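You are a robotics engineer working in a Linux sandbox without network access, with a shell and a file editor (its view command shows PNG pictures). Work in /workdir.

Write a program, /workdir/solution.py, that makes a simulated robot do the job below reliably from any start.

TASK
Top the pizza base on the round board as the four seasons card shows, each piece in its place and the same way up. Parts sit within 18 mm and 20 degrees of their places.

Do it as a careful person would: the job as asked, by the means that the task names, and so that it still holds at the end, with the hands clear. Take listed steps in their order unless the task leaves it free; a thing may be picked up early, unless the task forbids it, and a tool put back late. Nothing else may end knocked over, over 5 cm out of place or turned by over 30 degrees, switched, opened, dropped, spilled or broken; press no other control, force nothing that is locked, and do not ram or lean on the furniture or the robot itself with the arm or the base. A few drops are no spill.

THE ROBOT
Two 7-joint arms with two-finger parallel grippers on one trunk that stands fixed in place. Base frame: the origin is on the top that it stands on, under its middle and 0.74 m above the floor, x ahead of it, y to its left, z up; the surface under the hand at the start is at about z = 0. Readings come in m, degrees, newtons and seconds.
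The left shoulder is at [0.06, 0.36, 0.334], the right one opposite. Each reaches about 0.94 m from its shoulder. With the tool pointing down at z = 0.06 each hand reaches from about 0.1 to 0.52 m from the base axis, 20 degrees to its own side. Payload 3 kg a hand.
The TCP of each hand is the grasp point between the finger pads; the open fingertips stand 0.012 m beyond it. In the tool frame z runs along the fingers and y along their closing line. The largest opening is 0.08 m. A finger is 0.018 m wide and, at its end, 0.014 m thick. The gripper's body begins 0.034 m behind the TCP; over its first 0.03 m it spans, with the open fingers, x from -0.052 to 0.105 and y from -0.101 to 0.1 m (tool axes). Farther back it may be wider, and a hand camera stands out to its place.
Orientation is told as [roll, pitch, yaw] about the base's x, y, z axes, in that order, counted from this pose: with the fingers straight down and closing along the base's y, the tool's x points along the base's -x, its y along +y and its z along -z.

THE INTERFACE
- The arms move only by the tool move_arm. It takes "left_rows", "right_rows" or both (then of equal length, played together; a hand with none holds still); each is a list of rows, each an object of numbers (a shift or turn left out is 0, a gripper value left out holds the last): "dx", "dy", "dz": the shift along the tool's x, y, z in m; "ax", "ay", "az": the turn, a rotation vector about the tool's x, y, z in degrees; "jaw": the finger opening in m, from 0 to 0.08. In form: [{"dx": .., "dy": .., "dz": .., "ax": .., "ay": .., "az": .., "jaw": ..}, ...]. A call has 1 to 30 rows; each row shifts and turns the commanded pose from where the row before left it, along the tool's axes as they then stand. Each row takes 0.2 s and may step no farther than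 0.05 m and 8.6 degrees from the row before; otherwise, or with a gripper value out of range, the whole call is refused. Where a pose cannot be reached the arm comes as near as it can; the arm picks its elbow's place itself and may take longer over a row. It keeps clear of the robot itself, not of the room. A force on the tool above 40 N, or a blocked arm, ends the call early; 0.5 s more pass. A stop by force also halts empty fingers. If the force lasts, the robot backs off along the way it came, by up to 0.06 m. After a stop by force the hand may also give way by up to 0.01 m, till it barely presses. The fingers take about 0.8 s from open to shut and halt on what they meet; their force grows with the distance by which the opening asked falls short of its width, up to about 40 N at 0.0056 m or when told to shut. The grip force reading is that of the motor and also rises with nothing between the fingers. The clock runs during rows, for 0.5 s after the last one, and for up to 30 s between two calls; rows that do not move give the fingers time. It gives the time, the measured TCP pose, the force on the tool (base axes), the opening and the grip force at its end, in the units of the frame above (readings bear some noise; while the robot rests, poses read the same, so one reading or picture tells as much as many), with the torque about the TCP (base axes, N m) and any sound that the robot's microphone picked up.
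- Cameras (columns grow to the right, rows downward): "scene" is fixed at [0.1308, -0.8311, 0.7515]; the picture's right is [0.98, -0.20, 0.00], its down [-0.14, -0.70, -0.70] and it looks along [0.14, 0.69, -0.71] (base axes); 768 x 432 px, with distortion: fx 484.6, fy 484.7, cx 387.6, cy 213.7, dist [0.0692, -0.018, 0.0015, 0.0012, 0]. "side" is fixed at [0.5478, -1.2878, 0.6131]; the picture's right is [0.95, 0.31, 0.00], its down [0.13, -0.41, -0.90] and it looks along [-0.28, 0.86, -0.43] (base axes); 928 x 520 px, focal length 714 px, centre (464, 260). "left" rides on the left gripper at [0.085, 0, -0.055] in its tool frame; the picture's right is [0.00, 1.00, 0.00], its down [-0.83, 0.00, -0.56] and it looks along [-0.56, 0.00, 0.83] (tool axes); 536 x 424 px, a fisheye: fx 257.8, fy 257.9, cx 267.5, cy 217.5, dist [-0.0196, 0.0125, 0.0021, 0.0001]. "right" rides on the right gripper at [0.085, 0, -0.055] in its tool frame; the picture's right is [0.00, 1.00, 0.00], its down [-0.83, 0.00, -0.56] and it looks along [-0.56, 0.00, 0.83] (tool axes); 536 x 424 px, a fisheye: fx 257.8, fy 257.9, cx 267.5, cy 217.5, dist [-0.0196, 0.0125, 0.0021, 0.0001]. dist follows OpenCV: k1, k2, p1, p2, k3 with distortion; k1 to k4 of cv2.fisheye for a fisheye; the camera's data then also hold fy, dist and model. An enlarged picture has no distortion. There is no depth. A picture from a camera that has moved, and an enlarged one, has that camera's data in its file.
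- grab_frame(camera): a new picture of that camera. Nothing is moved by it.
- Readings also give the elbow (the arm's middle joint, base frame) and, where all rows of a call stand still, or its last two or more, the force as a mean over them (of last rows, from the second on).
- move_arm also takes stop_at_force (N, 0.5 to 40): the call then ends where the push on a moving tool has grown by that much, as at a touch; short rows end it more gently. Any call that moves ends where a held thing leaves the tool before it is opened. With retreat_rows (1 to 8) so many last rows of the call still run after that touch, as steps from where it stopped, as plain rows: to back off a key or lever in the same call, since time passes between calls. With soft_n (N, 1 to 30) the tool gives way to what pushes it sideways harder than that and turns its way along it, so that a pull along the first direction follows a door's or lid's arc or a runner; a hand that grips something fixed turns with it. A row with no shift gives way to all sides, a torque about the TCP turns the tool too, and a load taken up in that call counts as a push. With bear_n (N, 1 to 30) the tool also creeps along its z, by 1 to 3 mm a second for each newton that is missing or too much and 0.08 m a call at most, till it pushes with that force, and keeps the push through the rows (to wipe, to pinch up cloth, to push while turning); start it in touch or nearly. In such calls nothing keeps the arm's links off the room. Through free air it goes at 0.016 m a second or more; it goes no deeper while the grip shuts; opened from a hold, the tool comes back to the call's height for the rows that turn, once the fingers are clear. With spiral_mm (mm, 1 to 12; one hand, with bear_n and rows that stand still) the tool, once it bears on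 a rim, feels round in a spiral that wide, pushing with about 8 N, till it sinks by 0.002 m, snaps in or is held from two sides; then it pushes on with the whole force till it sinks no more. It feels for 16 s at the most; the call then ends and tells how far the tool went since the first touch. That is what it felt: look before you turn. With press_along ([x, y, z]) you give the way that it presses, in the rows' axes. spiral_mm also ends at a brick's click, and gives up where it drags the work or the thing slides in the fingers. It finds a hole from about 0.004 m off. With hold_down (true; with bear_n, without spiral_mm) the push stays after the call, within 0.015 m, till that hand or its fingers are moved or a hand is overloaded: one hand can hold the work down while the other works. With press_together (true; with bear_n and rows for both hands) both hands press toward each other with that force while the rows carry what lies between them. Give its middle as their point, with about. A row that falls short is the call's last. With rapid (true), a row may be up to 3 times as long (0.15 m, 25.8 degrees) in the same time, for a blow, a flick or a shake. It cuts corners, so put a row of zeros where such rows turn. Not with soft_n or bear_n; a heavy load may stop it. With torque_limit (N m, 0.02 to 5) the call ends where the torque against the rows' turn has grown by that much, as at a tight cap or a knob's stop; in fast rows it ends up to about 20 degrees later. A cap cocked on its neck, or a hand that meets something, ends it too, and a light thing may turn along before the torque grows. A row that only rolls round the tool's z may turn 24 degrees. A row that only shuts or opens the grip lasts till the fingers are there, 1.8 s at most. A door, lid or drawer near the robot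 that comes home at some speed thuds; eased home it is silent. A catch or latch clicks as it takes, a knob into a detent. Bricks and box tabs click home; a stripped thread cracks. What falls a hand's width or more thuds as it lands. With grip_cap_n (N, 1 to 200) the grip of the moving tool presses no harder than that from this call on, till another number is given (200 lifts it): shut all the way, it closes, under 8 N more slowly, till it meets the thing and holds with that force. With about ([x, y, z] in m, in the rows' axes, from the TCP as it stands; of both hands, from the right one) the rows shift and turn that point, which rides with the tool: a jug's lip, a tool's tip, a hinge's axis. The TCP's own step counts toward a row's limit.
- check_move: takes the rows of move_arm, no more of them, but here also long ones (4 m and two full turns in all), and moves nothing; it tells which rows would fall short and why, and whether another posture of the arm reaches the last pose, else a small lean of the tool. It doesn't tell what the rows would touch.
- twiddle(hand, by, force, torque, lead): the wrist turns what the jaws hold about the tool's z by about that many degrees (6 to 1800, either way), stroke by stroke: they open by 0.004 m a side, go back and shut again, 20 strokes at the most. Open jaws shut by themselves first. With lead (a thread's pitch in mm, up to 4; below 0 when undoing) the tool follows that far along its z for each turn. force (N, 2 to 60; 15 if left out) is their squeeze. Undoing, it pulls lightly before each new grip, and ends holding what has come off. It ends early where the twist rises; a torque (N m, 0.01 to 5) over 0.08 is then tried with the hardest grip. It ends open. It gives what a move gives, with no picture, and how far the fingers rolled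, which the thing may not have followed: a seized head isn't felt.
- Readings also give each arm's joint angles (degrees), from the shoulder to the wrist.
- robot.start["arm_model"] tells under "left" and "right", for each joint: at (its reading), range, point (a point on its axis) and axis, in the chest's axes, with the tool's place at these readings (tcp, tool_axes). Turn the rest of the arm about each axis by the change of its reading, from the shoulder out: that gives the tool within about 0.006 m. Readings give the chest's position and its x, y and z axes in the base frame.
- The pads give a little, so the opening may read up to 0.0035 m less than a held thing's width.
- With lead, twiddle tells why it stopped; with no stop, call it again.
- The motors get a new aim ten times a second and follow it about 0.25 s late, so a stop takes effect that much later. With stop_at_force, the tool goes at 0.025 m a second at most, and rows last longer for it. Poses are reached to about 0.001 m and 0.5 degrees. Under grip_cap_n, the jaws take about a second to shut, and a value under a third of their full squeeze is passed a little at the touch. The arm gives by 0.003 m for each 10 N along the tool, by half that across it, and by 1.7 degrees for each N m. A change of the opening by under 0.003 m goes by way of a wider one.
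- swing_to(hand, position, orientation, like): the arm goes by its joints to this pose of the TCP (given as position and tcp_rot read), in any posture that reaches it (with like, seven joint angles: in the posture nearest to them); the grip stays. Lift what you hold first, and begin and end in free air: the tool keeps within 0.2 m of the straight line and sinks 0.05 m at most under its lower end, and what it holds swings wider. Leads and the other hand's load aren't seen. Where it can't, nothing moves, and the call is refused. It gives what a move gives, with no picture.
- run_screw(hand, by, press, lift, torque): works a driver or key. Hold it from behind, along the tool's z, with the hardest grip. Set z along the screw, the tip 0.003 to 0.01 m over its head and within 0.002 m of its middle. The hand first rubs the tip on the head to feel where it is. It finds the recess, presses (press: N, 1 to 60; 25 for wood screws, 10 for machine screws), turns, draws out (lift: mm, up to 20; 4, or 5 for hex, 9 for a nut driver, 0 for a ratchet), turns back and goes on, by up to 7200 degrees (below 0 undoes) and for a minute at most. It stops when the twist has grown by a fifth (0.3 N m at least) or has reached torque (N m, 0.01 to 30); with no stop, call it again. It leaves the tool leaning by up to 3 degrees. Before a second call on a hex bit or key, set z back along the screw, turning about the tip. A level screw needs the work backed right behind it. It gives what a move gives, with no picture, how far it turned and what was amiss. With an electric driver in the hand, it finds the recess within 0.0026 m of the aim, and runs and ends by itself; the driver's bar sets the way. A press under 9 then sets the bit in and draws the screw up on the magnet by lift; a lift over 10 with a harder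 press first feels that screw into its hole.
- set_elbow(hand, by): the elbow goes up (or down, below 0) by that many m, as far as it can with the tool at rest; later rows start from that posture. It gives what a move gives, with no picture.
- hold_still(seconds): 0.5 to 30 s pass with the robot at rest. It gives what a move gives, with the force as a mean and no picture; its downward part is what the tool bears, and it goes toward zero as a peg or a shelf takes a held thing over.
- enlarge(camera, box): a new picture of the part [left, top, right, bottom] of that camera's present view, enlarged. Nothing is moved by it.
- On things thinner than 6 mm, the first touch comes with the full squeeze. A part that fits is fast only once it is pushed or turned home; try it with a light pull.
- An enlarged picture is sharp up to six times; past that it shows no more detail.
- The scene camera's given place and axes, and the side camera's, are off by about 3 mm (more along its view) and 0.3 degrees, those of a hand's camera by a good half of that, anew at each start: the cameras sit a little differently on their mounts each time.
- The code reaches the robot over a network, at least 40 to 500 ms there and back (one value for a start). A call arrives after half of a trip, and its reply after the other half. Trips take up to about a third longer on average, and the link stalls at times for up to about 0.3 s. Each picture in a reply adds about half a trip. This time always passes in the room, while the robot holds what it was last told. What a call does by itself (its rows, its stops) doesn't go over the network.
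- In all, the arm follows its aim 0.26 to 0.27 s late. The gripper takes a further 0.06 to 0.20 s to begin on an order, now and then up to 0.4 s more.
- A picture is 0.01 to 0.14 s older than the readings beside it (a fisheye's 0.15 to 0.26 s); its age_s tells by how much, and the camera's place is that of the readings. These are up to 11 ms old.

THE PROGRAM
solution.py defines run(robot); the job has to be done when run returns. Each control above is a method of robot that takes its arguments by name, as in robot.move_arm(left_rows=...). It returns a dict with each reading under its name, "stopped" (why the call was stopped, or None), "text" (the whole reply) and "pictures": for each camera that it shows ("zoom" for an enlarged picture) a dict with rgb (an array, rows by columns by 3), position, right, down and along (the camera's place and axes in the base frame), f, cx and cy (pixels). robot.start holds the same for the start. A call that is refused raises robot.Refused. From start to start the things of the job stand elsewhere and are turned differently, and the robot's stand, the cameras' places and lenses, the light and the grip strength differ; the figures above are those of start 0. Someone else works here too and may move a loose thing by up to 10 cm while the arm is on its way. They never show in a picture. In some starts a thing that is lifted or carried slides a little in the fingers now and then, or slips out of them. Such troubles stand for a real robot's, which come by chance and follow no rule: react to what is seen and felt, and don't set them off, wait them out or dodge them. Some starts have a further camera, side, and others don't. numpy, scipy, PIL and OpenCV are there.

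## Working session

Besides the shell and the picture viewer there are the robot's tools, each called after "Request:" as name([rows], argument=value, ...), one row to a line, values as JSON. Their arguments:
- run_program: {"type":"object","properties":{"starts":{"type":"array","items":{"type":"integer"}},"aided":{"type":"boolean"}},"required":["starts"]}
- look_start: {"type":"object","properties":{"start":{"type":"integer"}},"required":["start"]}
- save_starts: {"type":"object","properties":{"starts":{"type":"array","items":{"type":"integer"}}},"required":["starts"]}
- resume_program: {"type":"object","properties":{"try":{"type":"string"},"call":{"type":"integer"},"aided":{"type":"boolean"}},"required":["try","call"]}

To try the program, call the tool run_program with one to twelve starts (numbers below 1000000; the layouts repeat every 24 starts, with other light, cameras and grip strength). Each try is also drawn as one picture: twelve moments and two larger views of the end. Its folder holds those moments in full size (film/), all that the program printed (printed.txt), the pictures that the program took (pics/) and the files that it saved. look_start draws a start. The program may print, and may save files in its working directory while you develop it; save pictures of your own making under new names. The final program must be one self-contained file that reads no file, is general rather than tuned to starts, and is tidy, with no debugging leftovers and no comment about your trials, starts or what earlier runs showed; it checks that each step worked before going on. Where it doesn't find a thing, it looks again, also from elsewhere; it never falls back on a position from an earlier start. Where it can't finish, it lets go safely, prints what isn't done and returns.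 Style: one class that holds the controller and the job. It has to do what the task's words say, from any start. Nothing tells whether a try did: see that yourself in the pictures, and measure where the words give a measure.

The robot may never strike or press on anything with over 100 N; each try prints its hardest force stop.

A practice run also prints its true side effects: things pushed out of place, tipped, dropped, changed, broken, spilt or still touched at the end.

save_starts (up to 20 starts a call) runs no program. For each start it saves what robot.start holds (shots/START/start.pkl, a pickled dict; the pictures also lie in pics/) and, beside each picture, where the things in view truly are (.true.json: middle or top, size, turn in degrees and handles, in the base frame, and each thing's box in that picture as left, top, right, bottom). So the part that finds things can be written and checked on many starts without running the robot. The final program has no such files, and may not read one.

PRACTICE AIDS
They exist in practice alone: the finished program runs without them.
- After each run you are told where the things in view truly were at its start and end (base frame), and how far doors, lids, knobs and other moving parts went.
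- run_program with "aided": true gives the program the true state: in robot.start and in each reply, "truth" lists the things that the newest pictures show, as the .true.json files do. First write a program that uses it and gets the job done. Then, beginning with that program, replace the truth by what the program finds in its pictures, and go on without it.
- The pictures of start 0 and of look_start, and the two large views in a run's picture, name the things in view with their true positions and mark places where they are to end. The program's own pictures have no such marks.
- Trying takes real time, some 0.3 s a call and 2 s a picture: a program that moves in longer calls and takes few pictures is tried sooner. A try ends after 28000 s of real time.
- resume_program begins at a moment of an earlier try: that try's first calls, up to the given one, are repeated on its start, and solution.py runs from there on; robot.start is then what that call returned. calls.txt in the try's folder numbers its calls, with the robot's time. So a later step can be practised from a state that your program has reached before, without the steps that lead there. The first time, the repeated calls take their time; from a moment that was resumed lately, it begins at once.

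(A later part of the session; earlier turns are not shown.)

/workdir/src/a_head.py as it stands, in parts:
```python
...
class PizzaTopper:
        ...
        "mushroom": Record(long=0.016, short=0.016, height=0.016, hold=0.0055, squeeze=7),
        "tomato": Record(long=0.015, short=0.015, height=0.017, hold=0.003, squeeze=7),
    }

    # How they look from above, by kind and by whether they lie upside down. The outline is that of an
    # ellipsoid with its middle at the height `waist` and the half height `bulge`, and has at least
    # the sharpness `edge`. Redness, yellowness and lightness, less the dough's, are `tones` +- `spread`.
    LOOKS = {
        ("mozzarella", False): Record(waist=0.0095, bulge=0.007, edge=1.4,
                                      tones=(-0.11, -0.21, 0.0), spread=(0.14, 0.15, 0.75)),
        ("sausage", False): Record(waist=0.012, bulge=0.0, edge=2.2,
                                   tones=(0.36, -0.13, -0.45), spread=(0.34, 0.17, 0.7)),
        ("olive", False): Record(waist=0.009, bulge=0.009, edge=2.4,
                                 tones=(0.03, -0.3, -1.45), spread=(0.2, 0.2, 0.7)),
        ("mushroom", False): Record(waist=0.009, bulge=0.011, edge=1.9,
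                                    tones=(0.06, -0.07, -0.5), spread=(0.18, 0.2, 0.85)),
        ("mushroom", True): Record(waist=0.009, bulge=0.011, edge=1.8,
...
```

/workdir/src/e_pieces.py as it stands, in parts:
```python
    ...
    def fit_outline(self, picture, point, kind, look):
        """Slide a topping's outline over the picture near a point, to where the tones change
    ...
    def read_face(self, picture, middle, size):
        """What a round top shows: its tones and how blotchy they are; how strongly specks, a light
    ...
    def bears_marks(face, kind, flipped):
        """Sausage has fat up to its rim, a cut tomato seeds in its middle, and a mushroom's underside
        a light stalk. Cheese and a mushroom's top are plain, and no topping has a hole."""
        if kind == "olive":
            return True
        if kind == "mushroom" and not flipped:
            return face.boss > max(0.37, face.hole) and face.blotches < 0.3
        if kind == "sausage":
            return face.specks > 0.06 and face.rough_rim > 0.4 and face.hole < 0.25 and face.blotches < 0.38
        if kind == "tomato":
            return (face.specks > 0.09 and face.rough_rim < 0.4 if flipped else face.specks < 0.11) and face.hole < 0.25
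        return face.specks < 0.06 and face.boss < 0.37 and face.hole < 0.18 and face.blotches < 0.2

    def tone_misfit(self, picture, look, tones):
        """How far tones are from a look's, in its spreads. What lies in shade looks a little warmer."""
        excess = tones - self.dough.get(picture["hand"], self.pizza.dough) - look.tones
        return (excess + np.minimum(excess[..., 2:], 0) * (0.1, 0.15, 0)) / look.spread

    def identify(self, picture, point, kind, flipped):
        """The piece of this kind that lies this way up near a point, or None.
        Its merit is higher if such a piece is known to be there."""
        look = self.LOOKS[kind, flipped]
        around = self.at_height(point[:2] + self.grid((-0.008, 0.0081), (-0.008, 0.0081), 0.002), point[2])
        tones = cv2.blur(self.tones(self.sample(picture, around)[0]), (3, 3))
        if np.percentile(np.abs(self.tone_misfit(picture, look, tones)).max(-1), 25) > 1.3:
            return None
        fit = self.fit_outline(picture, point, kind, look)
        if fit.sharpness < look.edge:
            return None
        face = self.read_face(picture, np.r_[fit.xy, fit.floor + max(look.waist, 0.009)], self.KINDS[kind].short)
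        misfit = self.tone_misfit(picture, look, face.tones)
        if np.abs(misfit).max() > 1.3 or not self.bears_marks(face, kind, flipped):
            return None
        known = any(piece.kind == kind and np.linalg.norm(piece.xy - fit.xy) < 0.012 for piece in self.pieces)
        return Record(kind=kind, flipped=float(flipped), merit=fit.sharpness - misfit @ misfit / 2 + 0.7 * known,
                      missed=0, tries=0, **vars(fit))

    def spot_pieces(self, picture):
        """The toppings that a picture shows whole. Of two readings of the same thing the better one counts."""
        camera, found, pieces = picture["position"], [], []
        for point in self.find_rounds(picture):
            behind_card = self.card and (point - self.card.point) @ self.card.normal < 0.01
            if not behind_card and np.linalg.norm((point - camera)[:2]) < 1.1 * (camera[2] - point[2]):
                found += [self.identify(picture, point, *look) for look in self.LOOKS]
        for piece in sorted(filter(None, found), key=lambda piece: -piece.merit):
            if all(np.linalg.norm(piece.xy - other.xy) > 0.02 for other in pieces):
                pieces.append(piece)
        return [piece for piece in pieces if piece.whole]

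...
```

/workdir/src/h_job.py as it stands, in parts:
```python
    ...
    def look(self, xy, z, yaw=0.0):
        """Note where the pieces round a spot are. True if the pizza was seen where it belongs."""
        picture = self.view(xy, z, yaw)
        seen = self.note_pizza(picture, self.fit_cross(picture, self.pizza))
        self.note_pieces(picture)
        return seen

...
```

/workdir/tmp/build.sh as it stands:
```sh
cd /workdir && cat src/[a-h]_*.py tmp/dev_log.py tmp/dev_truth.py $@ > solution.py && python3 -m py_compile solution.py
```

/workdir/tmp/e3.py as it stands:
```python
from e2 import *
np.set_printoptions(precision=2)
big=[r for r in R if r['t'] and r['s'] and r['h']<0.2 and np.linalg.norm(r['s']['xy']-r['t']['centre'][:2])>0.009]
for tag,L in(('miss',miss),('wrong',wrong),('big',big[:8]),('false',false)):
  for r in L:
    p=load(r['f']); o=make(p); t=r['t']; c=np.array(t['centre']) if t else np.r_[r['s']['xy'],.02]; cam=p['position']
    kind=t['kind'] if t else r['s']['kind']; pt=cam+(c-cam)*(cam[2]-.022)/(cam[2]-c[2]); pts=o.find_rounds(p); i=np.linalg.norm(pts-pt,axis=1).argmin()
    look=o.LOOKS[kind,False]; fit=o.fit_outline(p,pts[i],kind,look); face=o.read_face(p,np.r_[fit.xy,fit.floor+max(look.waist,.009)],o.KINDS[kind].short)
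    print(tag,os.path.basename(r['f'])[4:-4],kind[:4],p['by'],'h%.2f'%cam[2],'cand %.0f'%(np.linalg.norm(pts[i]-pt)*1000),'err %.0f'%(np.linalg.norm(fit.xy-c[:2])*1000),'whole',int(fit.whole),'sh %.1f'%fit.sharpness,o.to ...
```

View /workdir/tmp/a.png

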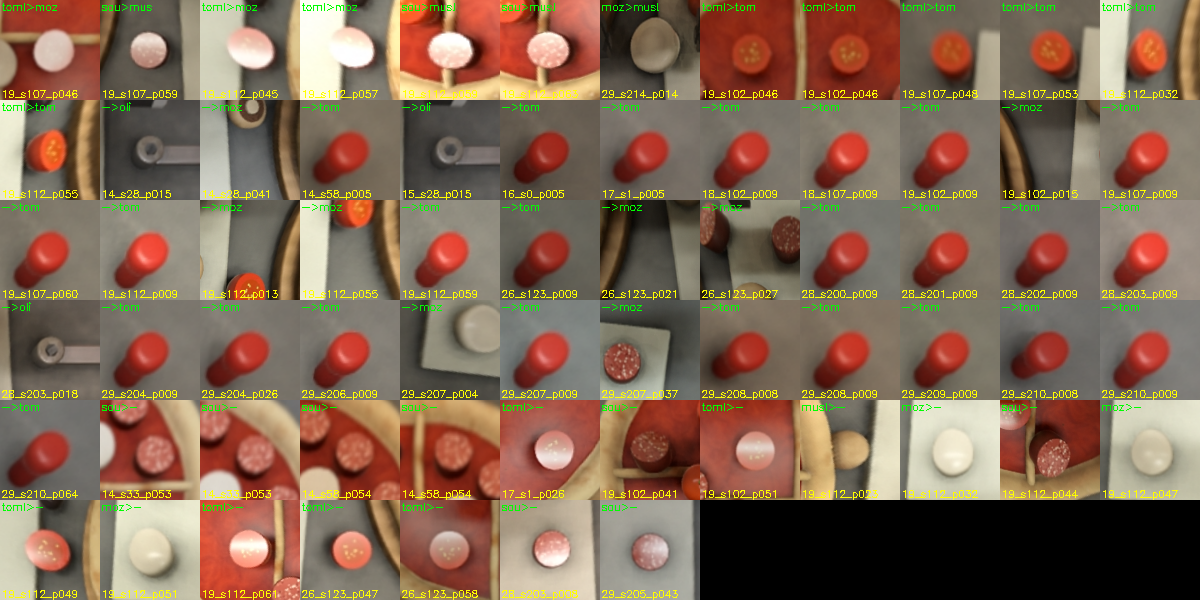

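```bash
cd /workdir && python3 - <<'EOF'
s=open('src/e_pieces.py').read()
a=s.index("        fit = self.fit_outline(picture, point, kind, look)"); b=s.index("    def spot_pieces")
s=s[:a]+'''        fit = self.fit_outline(picture, point, kind, look)
        known = any(piece.kind == kind and np.linalg.norm(piece.xy - fit.xy) < 0.012 for piece in self.pieces)
        if fit.sharpness < look.edge - 0.15 * known:
            return None
        face = self.read_face(picture, np.r_[fit.xy, fit.floor + max(look.waist, 0.009)], self.KINDS[kind].short)
        misfit = self.tone_misfit(picture, look, face.tones)
        if np.abs(misfit).max() > 1 + 0.4 * known or not self.bears_marks(face, kind, flipped):
            return None
        return Record(kind=kind, flipped=float(flipped), merit=fit.sharpness - misfit @ misfit / 2 + 0.7 * known,
                      missed=0, tries=0, **vars(fit))

'''+s[b:]
s=s.replace("Its merit is higher if such a piece is known to be there.","Less is asked of it where such a piece is known to lie.")
s=s.replace("face.specks > 0.09 and face.rough_rim < 0.4 if flipped else face.specks < 0.11","face.specks > 0.08 and face.rough_rim < 0.4 if flipped else face.specks < 0.1")
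open('src/e_pieces.py','w').write(s)
s=open('src/a_head.py').read()
s=s.replace("bulge=0.007, edge=1.4","bulge=0.007, edge=1.55")
open('src/a_head.py','w').write(s)
EOF
cd tmp; sed -i "s/p\['by'\]/p.get('by')/" e3.py; python3 - <<'EOF'
s=open('e3.py').read()
s=s.replace("(('miss',miss),('wrong',wrong),('big',big[:8]),('false',false))","(('miss',[r for r in miss if r['t']['tilt']<60]),('false',[r for r in false if r['s']['kind']!='mozzarella'][::3]))")
open('e3.py','w').write(s)
EOF
python3 e3.py | cut -c1-170
```

```text
miss s33_p053 saus None h0.26 cand 6 err 5 whole 1 sh 3.3 [-0.09  0.01  0.38] [0.   0.24 0.04 0.09 0.79] 
miss s33_p053 saus None h0.26 cand 5 err 6 whole 1 sh 2.9 [-0.05  0.03  0.39] [0.   0.36 0.04 0.11 0.63] 
miss s58_p054 saus None h0.25 cand 4 err 4 whole 1 sh 3.2 [0.08 0.1  0.28] [0.   0.26 0.03 0.11 0.82] 
miss s58_p054 saus None h0.25 cand 3 err 3 whole 1 sh 3.2 [0.09 0.14 0.27] [0.   0.27 0.04 0.11 0.93] 
miss s102_p041 saus view h0.16 cand 3 err 4 whole 1 sh 2.2 [ 0.07 -0.1  -0.17] [ 0.21  0.42 -0.01  0.38  1.07] 
miss s112_p032 mozz view h0.25 cand 2 err 2 whole 1 sh 1.2 [-0.17  0.2   0.13] [0.   0.07 0.01 0.02 0.33] 
miss s112_p044 saus run h0.12 cand 6 err 5 whole 1 sh 2.1 [-0.13 -0.59  0.31] [0.25 0.23 0.03 0.29 0.8 ] 
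miss s112_p047 mozz view h0.25 cand 3 err 3 whole 1 sh 1.2 [-0.    0.32 -0.13] [0.   0.05 0.02 0.02 0.73] 
miss s112_p051 mozz view h0.21 cand 1 err 3 whole 1 sh 1.3 [0.16 0.21 0.05] [0.   0.1  0.01 0.02 0.24] 
miss s203_p008 saus view h0.25 cand 3 err 2 whole 1 sh 2.6 [-0.54 -0.42  0.4 ] [0.04 0.27 0.03 0.27 0.47] 
miss s205_p043 saus view h0.25 cand 2 err 2 whole 1 sh 2.6 [-0.95 -0.79  0.79] [0.05 0.17 0.03 0.22 0.84] 
false s28_p015 oliv None h0.19 cand 7 err 0 whole 1 sh 2.5 [-0.62  0.28  1.16] [0.07 0.6  0.51 0.06 0.61] merit 1.6
false s0_p005 toma None h0.26 cand 8 err 0 whole 1 sh 3.2 [ 0.44 -1.28 -0.13] [0.02 0.36 0.07 0.28 0.58] merit 2.3
false s107_p009 toma view h0.27 cand 9 err 0 whole 1 sh 3.1 [ 0.48 -1.22  0.01] [0.01 0.34 0.06 0.32 0.82] merit 2.2
false s107_p060 toma view h0.27 cand 9 err 0 whole 1 sh 3.1 [ 0.4  -1.29  0.07] [0.   0.35 0.06 0.32 0.58] merit 2.2
false s123_p009 toma view h0.27 cand 8 err 0 whole 1 sh 3.1 [ 0.37 -1.24 -0.05] [0.   0.36 0.06 0.31 0.8 ] merit 2.2
false s202_p009 toma view h0.27 cand 9 err 0 whole 1 sh 3.0 [ 0.35 -1.24 -0.05] [0.   0.35 0.06 0.31 0.76] merit 2.2
false s204_p009 toma view h0.27 cand 8 err 0 whole 1 sh 3.0 [ 0.43 -1.24 -0.07] [0.   0.34 0.06 0.29 0.75] merit 2.2
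false s207_p009 toma view h0.27 cand 9 err 0 whole 1 sh 3.0 [ 0.33 -1.25  0.  ] [0.   0.3  0.06 0.29 0.61] merit 2.1
false s209_p009 toma view h0.27 cand 8 err 0 whole 1 sh 3.0 [ 0.39 -1.21 -0.01] [0.   0.35 0.06 0.3  0.51] merit 2.2
false s210_p064 toma view h0.27 cand 9 err 0 whole 1 sh 2.9 [ 0.41 -1.21 -0.04] [0.01 0.32 0.07 0.31 0.7 ] merit 2.1
false s212_p073 toma view h0.16 cand 16 err 15 whole 1 sh 2.5 [-1.41 -1.48  0.55] [0.3  0.51 0.06 0.24 0.56] merit 2.1
false s214_p012 toma view h0.27 cand 10 err 0 whole 1 sh 3.0 [ 0.53 -1.27 -0.14] [0.   0.38 0.06 0.29 0.43] merit 2.0
```

```bash
cd /workdir && bash tmp/build.sh && echo built
```

```text
built
```

Request:
run_program(starts=[216,217,218,219,220,221,222,223,1012,1022], aided=true)

```text
start 216: the program ran to its end; ended at 512 s after 286 calls; force stops 0; side effects: none; picture: runs/030_start216/film.png
truly, at the start (base frame, m): mozzarella slice middle [0.226, -0.477, 0.015], turned -89.0 degrees; sausage slice middle [0.292, -0.476, 0.014], turned -52.0 degrees; sausage slice middle [0.358, -0.475, 0.014], turned -15.0 degrees; sausage slice middle [0.424, -0.473, 0.014], turned 22.0 degrees; mozzarella slice middle [0.273, 0.114, 0.015], turned -31.0 degrees; black olive middle [0.339, 0.113, 0.017], turned 6.0 degrees; black olive middle [0.405, 0.111, 0.017], turned 43.0 degrees; black olive middle [0.471, 0.109, 0.017], turned 80.0 degrees; mozzarella slice middle [0.268, 0.05, 0.015], turned 29.0 degrees; mushroom cap middle [0.334, 0.049, 0.016], turned 66.0 degrees; mushroom cap middle [0.4, 0.047, 0.016], turned 103.0 degrees; mushroom cap middle [0.466, 0.046, 0.016], turned 140.0 degrees; mozzarella slice middle [0.228, -0.413, 0.015], turned 91.0 degrees; tomato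 half middle [0.294, -0.412, 0.016], turned 128.0 degrees; tomato half middle [0.36, -0.411, 0.016], turned 165.0 degrees; tomato half middle [0.426, -0.409, 0.016], turned -158.0 degrees
truly, at the end (base frame, m): mozzarella slice middle [0.39, -0.215, 0.027], turned -118.0 degrees; sausage slice middle [0.446, -0.207, 0.026], turned -28.0 degrees; sausage slice middle [0.386, -0.265, 0.026], turned 71.0 degrees; sausage slice middle [0.423, -0.243, 0.026], turned -13.0 degrees; mozzarella slice middle [0.325, -0.152, 0.027], turned -31.0 degrees; black olive middle [0.384, -0.096, 0.029], turned -89.0 degrees; black olive middle [0.421, -0.12, 0.029], turned -90.0 degrees; black olive middle [0.443, -0.155, 0.029], turned 87.0 degrees; mozzarella slice middle [0.39, -0.151, 0.027], turned 60.0 degrees; mushroom cap middle [0.293, -0.122, 0.028], turned 30.0 degrees; mushroom cap middle [0.329, -0.099, 0.028], turned 3.0 degrees; mushroom cap middle [0.27, -0.159, 0.028], turned 160.0 degrees; mozzarella slice middle [0.328, -0.216, 0.027], turned 52.0 degrees; tomato half middle [0.295, -0.245, 0.028], turned 172.0 degrees; tomato half middle [0.334, -0.268, 0.028], turned 170.0 degrees; tomato half middle [0.275, -0.209, 0.028], turned -165.0 degrees
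Setback: the mozzarella slipped from the fingers.
All 16 pieces lie in their places.

start 217: the program ran to its end; ended at 469 s after 267 calls; force stops 0; side effects: none; picture: runs/030_start217/film.png
truly, at the start (base frame, m): mozzarella slice middle [0.258, -0.457, 0.015], turned -99.0 degrees; sausage slice middle [0.324, -0.467, 0.014], turned -62.0 degrees; sausage slice middle [0.389, -0.477, 0.014], turned -25.0 degrees; sausage slice middle [0.454, -0.487, 0.014], turned 12.0 degrees; mozzarella slice middle [0.174, 0.112, 0.015], turned -31.0 degrees; black olive middle [0.24, 0.111, 0.017], turned 6.0 degrees; black olive middle [0.306, 0.109, 0.017], turned 43.0 degrees; black olive middle [0.372, 0.108, 0.017], turned 80.0 degrees; mozzarella slice middle [0.169, 0.048, 0.015], turned 29.0 degrees; mushroom cap middle [0.235, 0.047, 0.016], turned 66.0 degrees; mushroom cap middle [0.301, 0.046, 0.016], turned 103.0 degrees; mushroom cap middle [0.367, 0.044, 0.016], turned 140.0 degrees; mozzarella slice middle [0.271, -0.394, 0.015], turned 81.0 degrees; tomato half middle [0.336, -0.404, 0.016], turned 118.0 degrees; tomato half middle [0.402, -0.414, 0.016], turned 155.0 degrees; tomato half middle [0.467, -0.424, 0.016], turned -168.0 degrees
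truly, at the end (base frame, m): mozzarella slice middle [0.387, -0.222, 0.027], turned -131.0 degrees; sausage slice middle [0.379, -0.271, 0.026], turned 36.0 degrees; sausage slice middle [0.42, -0.253, 0.026], turned -62.0 degrees; sausage slice middle [0.442, -0.217, 0.026], turned 24.0 degrees; mozzarella slice middle [0.386, -0.156, 0.027], turned -67.0 degrees; black olive middle [0.442, -0.159, 0.029], turned -93.0 degrees; black olive middle [0.38, -0.101, 0.029], turned -90.0 degrees; black olive middle [0.42, -0.125, 0.029], turned 90.0 degrees; mozzarella slice middle [0.321, -0.158, 0.027], turned 156.0 degrees; mushroom cap middle [0.27, -0.161, 0.028], turned 82.0 degrees; mushroom cap middle [0.292, -0.122, 0.028], turned 70.0 degrees; mushroom cap middle [0.329, -0.099, 0.028], turned 36.0 degrees; mozzarella slice middle [0.322, -0.224, 0.027], turned 50.0 degrees; tomato half middle [0.291, -0.253, 0.028], turned 150.0 degrees; tomato half middle [0.328, -0.275, 0.028], turned 110.0 degrees; tomato half middle [0.269, -0.214, 0.028], turned -173.0 degrees
All 16 pieces lie in their places.

start 218: the program ran to its end; ended at 527 s after 296 calls; force stops 0; side effects: none; picture: runs/030_start218/film.png
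truly, at the start (base frame, m): mozzarella slice middle [0.266, -0.486, 0.015], turned -88.0 degrees; sausage slice middle [0.332, -0.484, 0.014], turned -51.0 degrees; sausage slice middle [0.398, -0.481, 0.014], turned -14.0 degrees; sausage slice middle [0.464, -0.479, 0.014], turned 23.0 degrees; mozzarella slice middle [0.283, 0.108, 0.015], turned -28.0 degrees; black olive middle [0.349, 0.111, 0.017], turned 9.0 degrees; black olive middle [0.415, 0.113, 0.017], turned 46.0 degrees; black olive middle [0.481, 0.116, 0.017], turned 83.0 degrees; mozzarella slice middle [0.283, 0.044, 0.015], turned 32.0 degrees; mushroom cap middle [0.349, 0.047, 0.016], turned 69.0 degrees; mushroom cap middle [0.415, 0.049, 0.016], turned 106.0 degrees; mushroom cap middle [0.48, 0.052, 0.016], turned 143.0 degrees; mozzarella slice middle [0.267, -0.422, 0.015], turned 92.0 degrees; tomato half middle [0.333, -0.419, 0.016], turned 129.0 degrees; tomato half middle [0.399, -0.417, 0.016], turned 166.0 degrees; tomato half middle [0.465, -0.415, 0.016], turned -157.0 degrees
truly, at the end (base frame, m): mozzarella slice middle [0.39, -0.219, 0.027], turned -131.0 degrees; sausage slice middle [0.382, -0.269, 0.026], turned 25.0 degrees; sausage slice middle [0.421, -0.249, 0.026], turned -50.0 degrees; sausage slice middle [0.443, -0.214, 0.026], turned 35.0 degrees; mozzarella slice middle [0.389, -0.157, 0.027], turned -30.0 degrees; black olive middle [0.383, -0.103, 0.029], turned -88.0 degrees; black olive middle [0.42, -0.127, 0.029], turned -87.0 degrees; black olive middle [0.443, -0.165, 0.029], turned 89.0 degrees; mozzarella slice middle [0.324, -0.155, 0.027], turned 112.0 degrees; mushroom cap middle [0.292, -0.123, 0.028], turned 35.0 degrees; mushroom cap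 middle [0.33, -0.098, 0.028], turned 8.0 degrees; mushroom cap middle [0.27, -0.157, 0.028], turned 160.0 degrees; mozzarella slice middle [0.324, -0.219, 0.027], turned 65.0 degrees; tomato half middle [0.293, -0.25, 0.028], turned 162.0 degrees; tomato half middle [0.331, -0.273, 0.028], turned 175.0 degrees; tomato half middle [0.271, -0.216, 0.028], turned -164.0 degrees
Setback: the mozzarella slipped from the fingers.
Setback: the tomato is not where it was seen.
All 16 pieces lie in their places.

start 219: the program ran to its end; ended at 497 s after 295 calls; force stops 0; side effects: none; picture: runs/030_start219/film.png
truly, at the start (base frame, m): mozzarella slice middle [0.24, -0.484, 0.015], turned -82.0 degrees; sausage slice middle [0.306, -0.475, 0.014], turned -45.0 degrees; sausage slice middle [0.371, -0.466, 0.014], turned -8.0 degrees; sausage slice middle [0.437, -0.457, 0.014], turned 29.0 degrees; mozzarella slice middle [0.277, 0.115, 0.015], turned -35.0 degrees; black olive middle [0.343, 0.109, 0.017], turned 2.0 degrees; black olive middle [0.409, 0.104, 0.017], turned 39.0 degrees; black olive middle [0.474, 0.098, 0.017], turned 76.0 degrees; mozzarella slice middle [0.269, 0.052, 0.015], turned 25.0 degrees; mushroom cap middle [0.334, 0.046, 0.016], turned 62.0 degrees; mushroom cap middle [0.4, 0.04, 0.016], turned 99.0 degrees; mushroom cap middle [0.466, 0.035, 0.016], turned 136.0 degrees; mozzarella slice middle [0.235, -0.42, 0.015], turned 98.0 degrees; tomato half middle [0.3, -0.411, 0.016], turned 135.0 degrees; tomato half middle [0.365, -0.402, 0.016], turned 172.0 degrees; tomato half middle [0.431, -0.393, 0.016], turned -151.0 degrees
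truly, at the end (base frame, m): mozzarella slice middle [0.393, -0.212, 0.027], turned -120.0 degrees; sausage slice middle [0.448, -0.202, 0.026], turned -33.0 degrees; sausage slice middle [0.386, -0.263, 0.026], turned 73.0 degrees; sausage slice middle [0.428, -0.242, 0.026], turned -6.0 degrees; mozzarella slice middle [0.392, -0.149, 0.027], turned -35.0 degrees; black olive middle [0.445, -0.153, 0.029], turned -88.0 degrees; black olive middle [0.384, -0.086, 0.029], turned -91.0 degrees; black olive middle [0.426, -0.114, 0.029], turned 89.0 degrees; mozzarella slice middle [0.326, -0.151, 0.027], turned 31.0 degrees; mushroom cap middle [0.293, -0.115, 0.028], turned 28.0 degrees; mushroom cap middle [0.33, -0.092, 0.028], turned 1.0 degrees; mushroom cap middle [0.274, -0.153, 0.028], turned 159.0 degrees; mozzarella slice middle [0.327, -0.212, 0.027], turned 73.0 degrees; tomato half middle [0.297, -0.243, 0.028], turned 168.0 degrees; tomato half middle [0.335, -0.263, 0.028], turned -173.0 degrees; tomato half middle [0.275, -0.205, 0.028], turned -153.0 degrees
Setback: the sausage is not where it was seen.
All 16 pieces lie in their places.

start 220: the program ran to its end; ended at 531 s after 273 calls; force stops 0; side effects: none; picture: runs/030_start220/film.png
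truly, at the start (base frame, m): mozzarella slice middle [0.23, -0.485, 0.015], turned -90.0 degrees; sausage slice middle [0.296, -0.484, 0.014], turned -53.0 degrees; sausage slice middle [0.362, -0.484, 0.014], turned -16.0 degrees; sausage slice middle [0.428, -0.484, 0.014], turned 21.0 degrees; mozzarella slice middle [0.248, 0.099, 0.015], turned -27.0 degrees; black olive middle [0.314, 0.103, 0.017], turned 10.0 degrees; black olive middle [0.38, 0.106, 0.017], turned 47.0 degrees; black olive middle [0.446, 0.109, 0.017], turned 84.0 degrees; mozzarella slice middle [0.248, 0.035, 0.015], turned 33.0 degrees; mushroom cap middle [0.314, 0.039, 0.016], turned 70.0 degrees; mushroom cap middle [0.38, 0.042, 0.016], turned 107.0 degrees; mushroom cap middle [0.446, 0.045, 0.016], turned 144.0 degrees; mozzarella slice middle [0.233, -0.421, 0.015], turned 90.0 degrees; tomato half middle [0.299, -0.42, 0.016], turned 127.0 degrees; tomato half middle [0.365, -0.42, 0.016], turned 164.0 degrees; tomato half middle [0.431, -0.42, 0.016], turned -159.0 degrees
truly, at the end (base frame, m): mozzarella slice middle [0.389, -0.225, 0.027], turned -130.0 degrees; sausage slice middle [0.443, -0.218, 0.026], turned -33.0 degrees; sausage slice middle [0.385, -0.279, 0.026], turned 60.0 degrees; sausage slice middle [0.419, -0.256, 0.026], turned -10.0 degrees; mozzarella slice middle [0.389, -0.153, 0.027], turned -20.0 degrees; black olive middle [0.387, -0.102, 0.029], turned -92.0 degrees; black olive middle [0.424, -0.123, 0.029], turned -92.0 degrees; black olive middle [0.444, -0.162, 0.029], turned 88.0 degrees; mozzarella slice middle [0.324, -0.156, 0.027], turned 33.0 degrees; mushroom cap middle [0.292, -0.125, 0.028], turned 36.0 degrees; mushroom cap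 middle [0.329, -0.106, 0.028], turned 4.0 degrees; mushroom cap middle [0.27, -0.162, 0.028], turned 156.0 degrees; mozzarella slice middle [0.323, -0.225, 0.027], turned 67.0 degrees; tomato half middle [0.287, -0.251, 0.028], turned 160.0 degrees; tomato half middle [0.33, -0.275, 0.028], turned -116.0 degrees; tomato half middle [0.268, -0.215, 0.028], turned -171.0 degrees
All 16 pieces lie in their places.

start 221: the program ran to its end; ended at 543 s after 287 calls; force stops 0; side effects: none; picture: runs/030_start221/film.png
truly, at the start (base frame, m): mozzarella slice middle [0.264, -0.471, 0.015], turned -91.0 degrees; sausage slice middle [0.33, -0.471, 0.014], turned -54.0 degrees; sausage slice middle [0.396, -0.472, 0.014], turned -17.0 degrees; sausage slice middle [0.462, -0.473, 0.014], turned 20.0 degrees; mozzarella slice middle [0.25, 0.112, 0.015], turned -33.0 degrees; black olive middle [0.316, 0.108, 0.017], turned 4.0 degrees; black olive middle [0.382, 0.104, 0.017], turned 41.0 degrees; black olive middle [0.448, 0.1, 0.017], turned 78.0 degrees; mozzarella slice middle [0.243, 0.048, 0.015], turned 27.0 degrees; mushroom cap middle [0.309, 0.044, 0.016], turned 64.0 degrees; mushroom cap middle [0.375, 0.04, 0.016], turned 101.0 degrees; mushroom cap middle [0.441, 0.037, 0.016], turned 138.0 degrees; mozzarella slice middle [0.268, -0.407, 0.015], turned 89.0 degrees; tomato half middle [0.334, -0.407, 0.016], turned 126.0 degrees; tomato half middle [0.4, -0.408, 0.016], turned 163.0 degrees; tomato half middle [0.466, -0.409, 0.016], turned -160.0 degrees
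truly, at the end (base frame, m): mozzarella slice middle [0.388, -0.219, 0.027], turned -135.0 degrees; sausage slice middle [0.385, -0.273, 0.026], turned 26.0 degrees; sausage slice middle [0.421, -0.249, 0.026], turned -52.0 degrees; sausage slice middle [0.445, -0.213, 0.026], turned 33.0 degrees; mozzarella slice middle [0.39, -0.152, 0.027], turned -9.0 degrees; black olive middle [0.445, -0.16, 0.029], turned -94.0 degrees; black olive middle [0.385, -0.099, 0.029], turned -92.0 degrees; black olive middle [0.423, -0.124, 0.029], turned 88.0 degrees; mozzarella slice middle [0.326, -0.154, 0.027], turned 28.0 degrees; mushroom cap middle [0.296, -0.121, 0.028], turned 24.0 degrees; mushroom cap middle [0.33, -0.098, 0.028], turned -2.0 degrees; mushroom cap middle [0.271, -0.162, 0.028], turned 146.0 degrees; mozzarella slice middle [0.325, -0.219, 0.027], turned 58.0 degrees; tomato half middle [0.292, -0.248, 0.028], turned 158.0 degrees; tomato half middle [0.331, -0.272, 0.028], turned 167.0 degrees; tomato half middle [0.272, -0.211, 0.028], turned -164.0 degrees
All 16 pieces lie in their places.

start 222: the program ran to its end; ended at 630 s after 292 calls; force stops 0; side effects: none; picture: runs/030_start222/film.png
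truly, at the start (base frame, m): mozzarella slice middle [0.261, -0.46, 0.015], turned -94.0 degrees; sausage slice middle [0.327, -0.465, 0.014], turned -57.0 degrees; sausage slice middle [0.393, -0.47, 0.014], turned -20.0 degrees; sausage slice middle [0.459, -0.475, 0.014], turned 17.0 degrees; mozzarella slice middle [0.277, 0.107, 0.015], turned -31.0 degrees; black olive middle [0.343, 0.105, 0.017], turned 6.0 degrees; black olive middle [0.409, 0.104, 0.017], turned 43.0 degrees; black olive middle [0.475, 0.102, 0.017], turned 80.0 degrees; mozzarella slice middle [0.272, 0.043, 0.015], turned 29.0 degrees; mushroom cap middle [0.338, 0.042, 0.016], turned 66.0 degrees; mushroom cap middle [0.404, 0.04, 0.016], turned 103.0 degrees; mushroom cap middle [0.47, 0.038, 0.016], turned 140.0 degrees; mozzarella slice middle [0.269, -0.396, 0.015], turned 86.0 degrees; tomato half middle [0.335, -0.401, 0.016], turned 123.0 degrees; tomato half middle [0.401, -0.406, 0.016], turned 160.0 degrees; tomato half middle [0.466, -0.411, 0.016], turned -163.0 degrees
truly, at the end (base frame, m): mozzarella slice middle [0.392, -0.22, 0.027], turned -135.0 degrees; sausage slice middle [0.445, -0.213, 0.026], turned -33.0 degrees; sausage slice middle [0.423, -0.251, 0.026], turned -56.0 degrees; sausage slice middle [0.385, -0.277, 0.026], turned 101.0 degrees; mozzarella slice middle [0.389, -0.154, 0.027], turned -34.0 degrees; black olive middle [0.382, -0.105, 0.029], turned -89.0 degrees; black olive middle [0.421, -0.131, 0.029], turned -92.0 degrees; black olive middle [0.444, -0.163, 0.029], turned 93.0 degrees; mozzarella slice middle [0.323, -0.153, 0.027], turned 32.0 degrees; mushroom cap middle [0.291, -0.125, 0.028], turned 30.0 degrees; mushroom cap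 middle [0.333, -0.099, 0.028], turned 1.0 degrees; mushroom cap middle [0.27, -0.164, 0.028], turned 157.0 degrees; mozzarella slice middle [0.325, -0.222, 0.027], turned 55.0 degrees; tomato half middle [0.292, -0.255, 0.028], turned 155.0 degrees; tomato half middle [0.33, -0.273, 0.028], turned 171.0 degrees; tomato half middle [0.27, -0.213, 0.028], turned -168.0 degrees
All 16 pieces lie in their places.

start 223: the program ran to its end; ended at 500 s after 286 calls; force stops 0; side effects: none; picture: runs/030_start223/film.png
truly, at the start (base frame, m): mozzarella slice middle [0.263, -0.48, 0.015], turned -91.0 degrees; sausage slice middle [0.329, -0.481, 0.014], turned -54.0 degrees; sausage slice middle [0.395, -0.482, 0.014], turned -17.0 degrees; sausage slice middle [0.461, -0.484, 0.014], turned 20.0 degrees; mozzarella slice middle [0.243, 0.086, 0.015], turned -28.0 degrees; black olive middle [0.309, 0.088, 0.017], turned 9.0 degrees; black olive middle [0.375, 0.09, 0.017], turned 46.0 degrees; black olive middle [0.441, 0.092, 0.017], turned 83.0 degrees; mozzarella slice middle [0.242, 0.022, 0.015], turned 32.0 degrees; mushroom cap middle [0.308, 0.024, 0.016], turned 69.0 degrees; mushroom cap middle [0.374, 0.026, 0.016], turned 106.0 degrees; mushroom cap middle [0.44, 0.028, 0.016], turned 143.0 degrees; mozzarella slice middle [0.267, -0.416, 0.015], turned 89.0 degrees; tomato half middle [0.333, -0.417, 0.016], turned 126.0 degrees; tomato half middle [0.399, -0.419, 0.016], turned 163.0 degrees; tomato half middle [0.465, -0.42, 0.016], turned -160.0 degrees
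truly, at the end (base frame, m): mozzarella slice middle [0.392, -0.221, 0.027], turned -134.0 degrees; sausage slice middle [0.446, -0.215, 0.026], turned -39.0 degrees; sausage slice middle [0.424, -0.251, 0.026], turned -53.0 degrees; sausage slice middle [0.383, -0.272, 0.026], turned 96.0 degrees; mozzarella slice middle [0.389, -0.152, 0.027], turned -36.0 degrees; black olive middle [0.444, -0.157, 0.029], turned -89.0 degrees; black olive middle [0.385, -0.094, 0.029], turned -90.0 degrees; black olive middle [0.42, -0.122, 0.029], turned 91.0 degrees; mozzarella slice middle [0.324, -0.151, 0.027], turned 33.0 degrees; mushroom cap middle [0.291, -0.12, 0.028], turned 36.0 degrees; mushroom cap middle [0.329, -0.099, 0.028], turned 3.0 degrees; mushroom cap middle [0.268, -0.158, 0.028], turned 160.0 degrees; mozzarella slice middle [0.325, -0.218, 0.027], turned 65.0 degrees; tomato half middle [0.292, -0.253, 0.028], turned 102.0 degrees; tomato half middle [0.332, -0.274, 0.028], turned 167.0 degrees; tomato half middle [0.269, -0.212, 0.028], turned -159.0 degrees
Setback: the mozzarella slipped from the fingers.
Setback: the tomato slipped from the fingers.
All 16 pieces lie in their places.

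start 1012: the program ran to its end; ended at 571 s after 284 calls; force stops 0; side effects: seasons mozzarella1 broken; picture: runs/030_start1012/film.png
truly, at the start (base frame, m): mozzarella slice middle [0.23, -0.485, 0.015], turned -90.0 degrees; sausage slice middle [0.296, -0.484, 0.014], turned -53.0 degrees; sausage slice middle [0.362, -0.484, 0.014], turned -16.0 degrees; sausage slice middle [0.428, -0.484, 0.014], turned 21.0 degrees; mozzarella slice middle [0.248, 0.099, 0.015], turned -27.0 degrees; black olive middle [0.314, 0.103, 0.017], turned 10.0 degrees; black olive middle [0.38, 0.106, 0.017], turned 47.0 degrees; black olive middle [0.446, 0.109, 0.017], turned 84.0 degrees; mozzarella slice middle [0.248, 0.035, 0.015], turned 33.0 degrees; mushroom cap middle [0.314, 0.039, 0.016], turned 70.0 degrees; mushroom cap middle [0.38, 0.042, 0.016], turned 107.0 degrees; mushroom cap middle [0.446, 0.045, 0.016], turned 144.0 degrees; mozzarella slice middle [0.233, -0.421, 0.015], turned 90.0 degrees; tomato half middle [0.299, -0.42, 0.016], turned 127.0 degrees; tomato half middle [0.365, -0.42, 0.016], turned 164.0 degrees; tomato half middle [0.431, -0.42, 0.016], turned -159.0 degrees
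truly, at the end (base frame, m): mozzarella slice middle [0.39, -0.218, 0.027], turned -125.0 degrees; sausage slice middle [0.443, -0.211, 0.026], turned -33.0 degrees; sausage slice middle [0.421, -0.248, 0.026], turned -51.0 degrees; sausage slice middle [0.384, -0.269, 0.026], turned 97.0 degrees; mozzarella slice middle [0.387, -0.154, 0.027], turned -29.0 degrees; black olive middle [0.384, -0.101, 0.029], turned -89.0 degrees; black olive middle [0.42, -0.125, 0.029], turned -90.0 degrees; black olive middle [0.444, -0.161, 0.029], turned 87.0 degrees; mozzarella slice middle [0.324, -0.155, 0.027], turned 35.0 degrees; mushroom cap middle [0.29, -0.123, 0.028], turned 35.0 degrees; mushroom cap middle [0.328, -0.101, 0.028], turned 8.0 degrees; mushroom cap middle [0.27, -0.161, 0.028], turned 160.0 degrees; mozzarella slice middle [0.324, -0.219, 0.027], turned 68.0 degrees; tomato half middle [0.293, -0.244, 0.028], turned 160.0 degrees; tomato half middle [0.27, -0.212, 0.028], turned 146.0 degrees; tomato half middle [0.332, -0.269, 0.028], turned -150.0 degrees
Setback: the tomato is no longer under the hand.
All 16 pieces lie in their places.

start 1022: the program ran to its end; ended at 542 s after 288 calls; force stops 0; side effects: none; picture: runs/030_start1022/film.png
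truly, at the start (base frame, m): mozzarella slice middle [0.24, -0.459, 0.015], turned -98.0 degrees; sausage slice middle [0.306, -0.468, 0.014], turned -61.0 degrees; sausage slice middle [0.371, -0.476, 0.014], turned -24.0 degrees; sausage slice middle [0.436, -0.485, 0.014], turned 13.0 degrees; mozzarella slice middle [0.215, 0.104, 0.015], turned -35.0 degrees; black olive middle [0.281, 0.098, 0.017], turned 2.0 degrees; black olive middle [0.346, 0.092, 0.017], turned 39.0 degrees; black olive middle [0.412, 0.086, 0.017], turned 76.0 degrees; mozzarella slice middle [0.206, 0.041, 0.015], turned 25.0 degrees; mushroom cap middle [0.272, 0.035, 0.016], turned 62.0 degrees; mushroom cap middle [0.338, 0.029, 0.016], turned 99.0 degrees; mushroom cap middle [0.403, 0.023, 0.016], turned 136.0 degrees; mozzarella slice middle [0.252, -0.396, 0.015], turned 82.0 degrees; tomato half middle [0.317, -0.405, 0.016], turned 119.0 degrees; tomato half middle [0.383, -0.413, 0.016], turned 156.0 degrees; tomato half middle [0.448, -0.422, 0.016], turned -167.0 degrees
truly, at the end (base frame, m): mozzarella slice middle [0.388, -0.217, 0.027], turned -139.0 degrees; sausage slice middle [0.445, -0.212, 0.026], turned -45.0 degrees; sausage slice middle [0.422, -0.249, 0.026], turned -60.0 degrees; sausage slice middle [0.384, -0.272, 0.026], turned 88.0 degrees; mozzarella slice middle [0.389, -0.155, 0.027], turned 0.0 degrees; black olive middle [0.442, -0.163, 0.029], turned 89.0 degrees; black olive middle [0.379, -0.101, 0.029], turned -91.0 degrees; black olive middle [0.417, -0.119, 0.029], turned 90.0 degrees; mozzarella slice middle [0.323, -0.157, 0.027], turned 43.0 degrees; mushroom cap middle [0.265, -0.159, 0.028], turned 76.0 degrees; mushroom cap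 middle [0.295, -0.125, 0.028], turned 64.0 degrees; mushroom cap middle [0.328, -0.1, 0.028], turned 42.0 degrees; mozzarella slice middle [0.323, -0.218, 0.027], turned 41.0 degrees; tomato half middle [0.294, -0.254, 0.028], turned 155.0 degrees; tomato half middle [0.331, -0.274, 0.028], turned 156.0 degrees; tomato half middle [0.269, -0.215, 0.028], turned -168.0 degrees
Setback: the mozzarella is no longer under the hand.
Setback: the mozzarella is not where it was seen.
All 16 pieces lie in their places.
```

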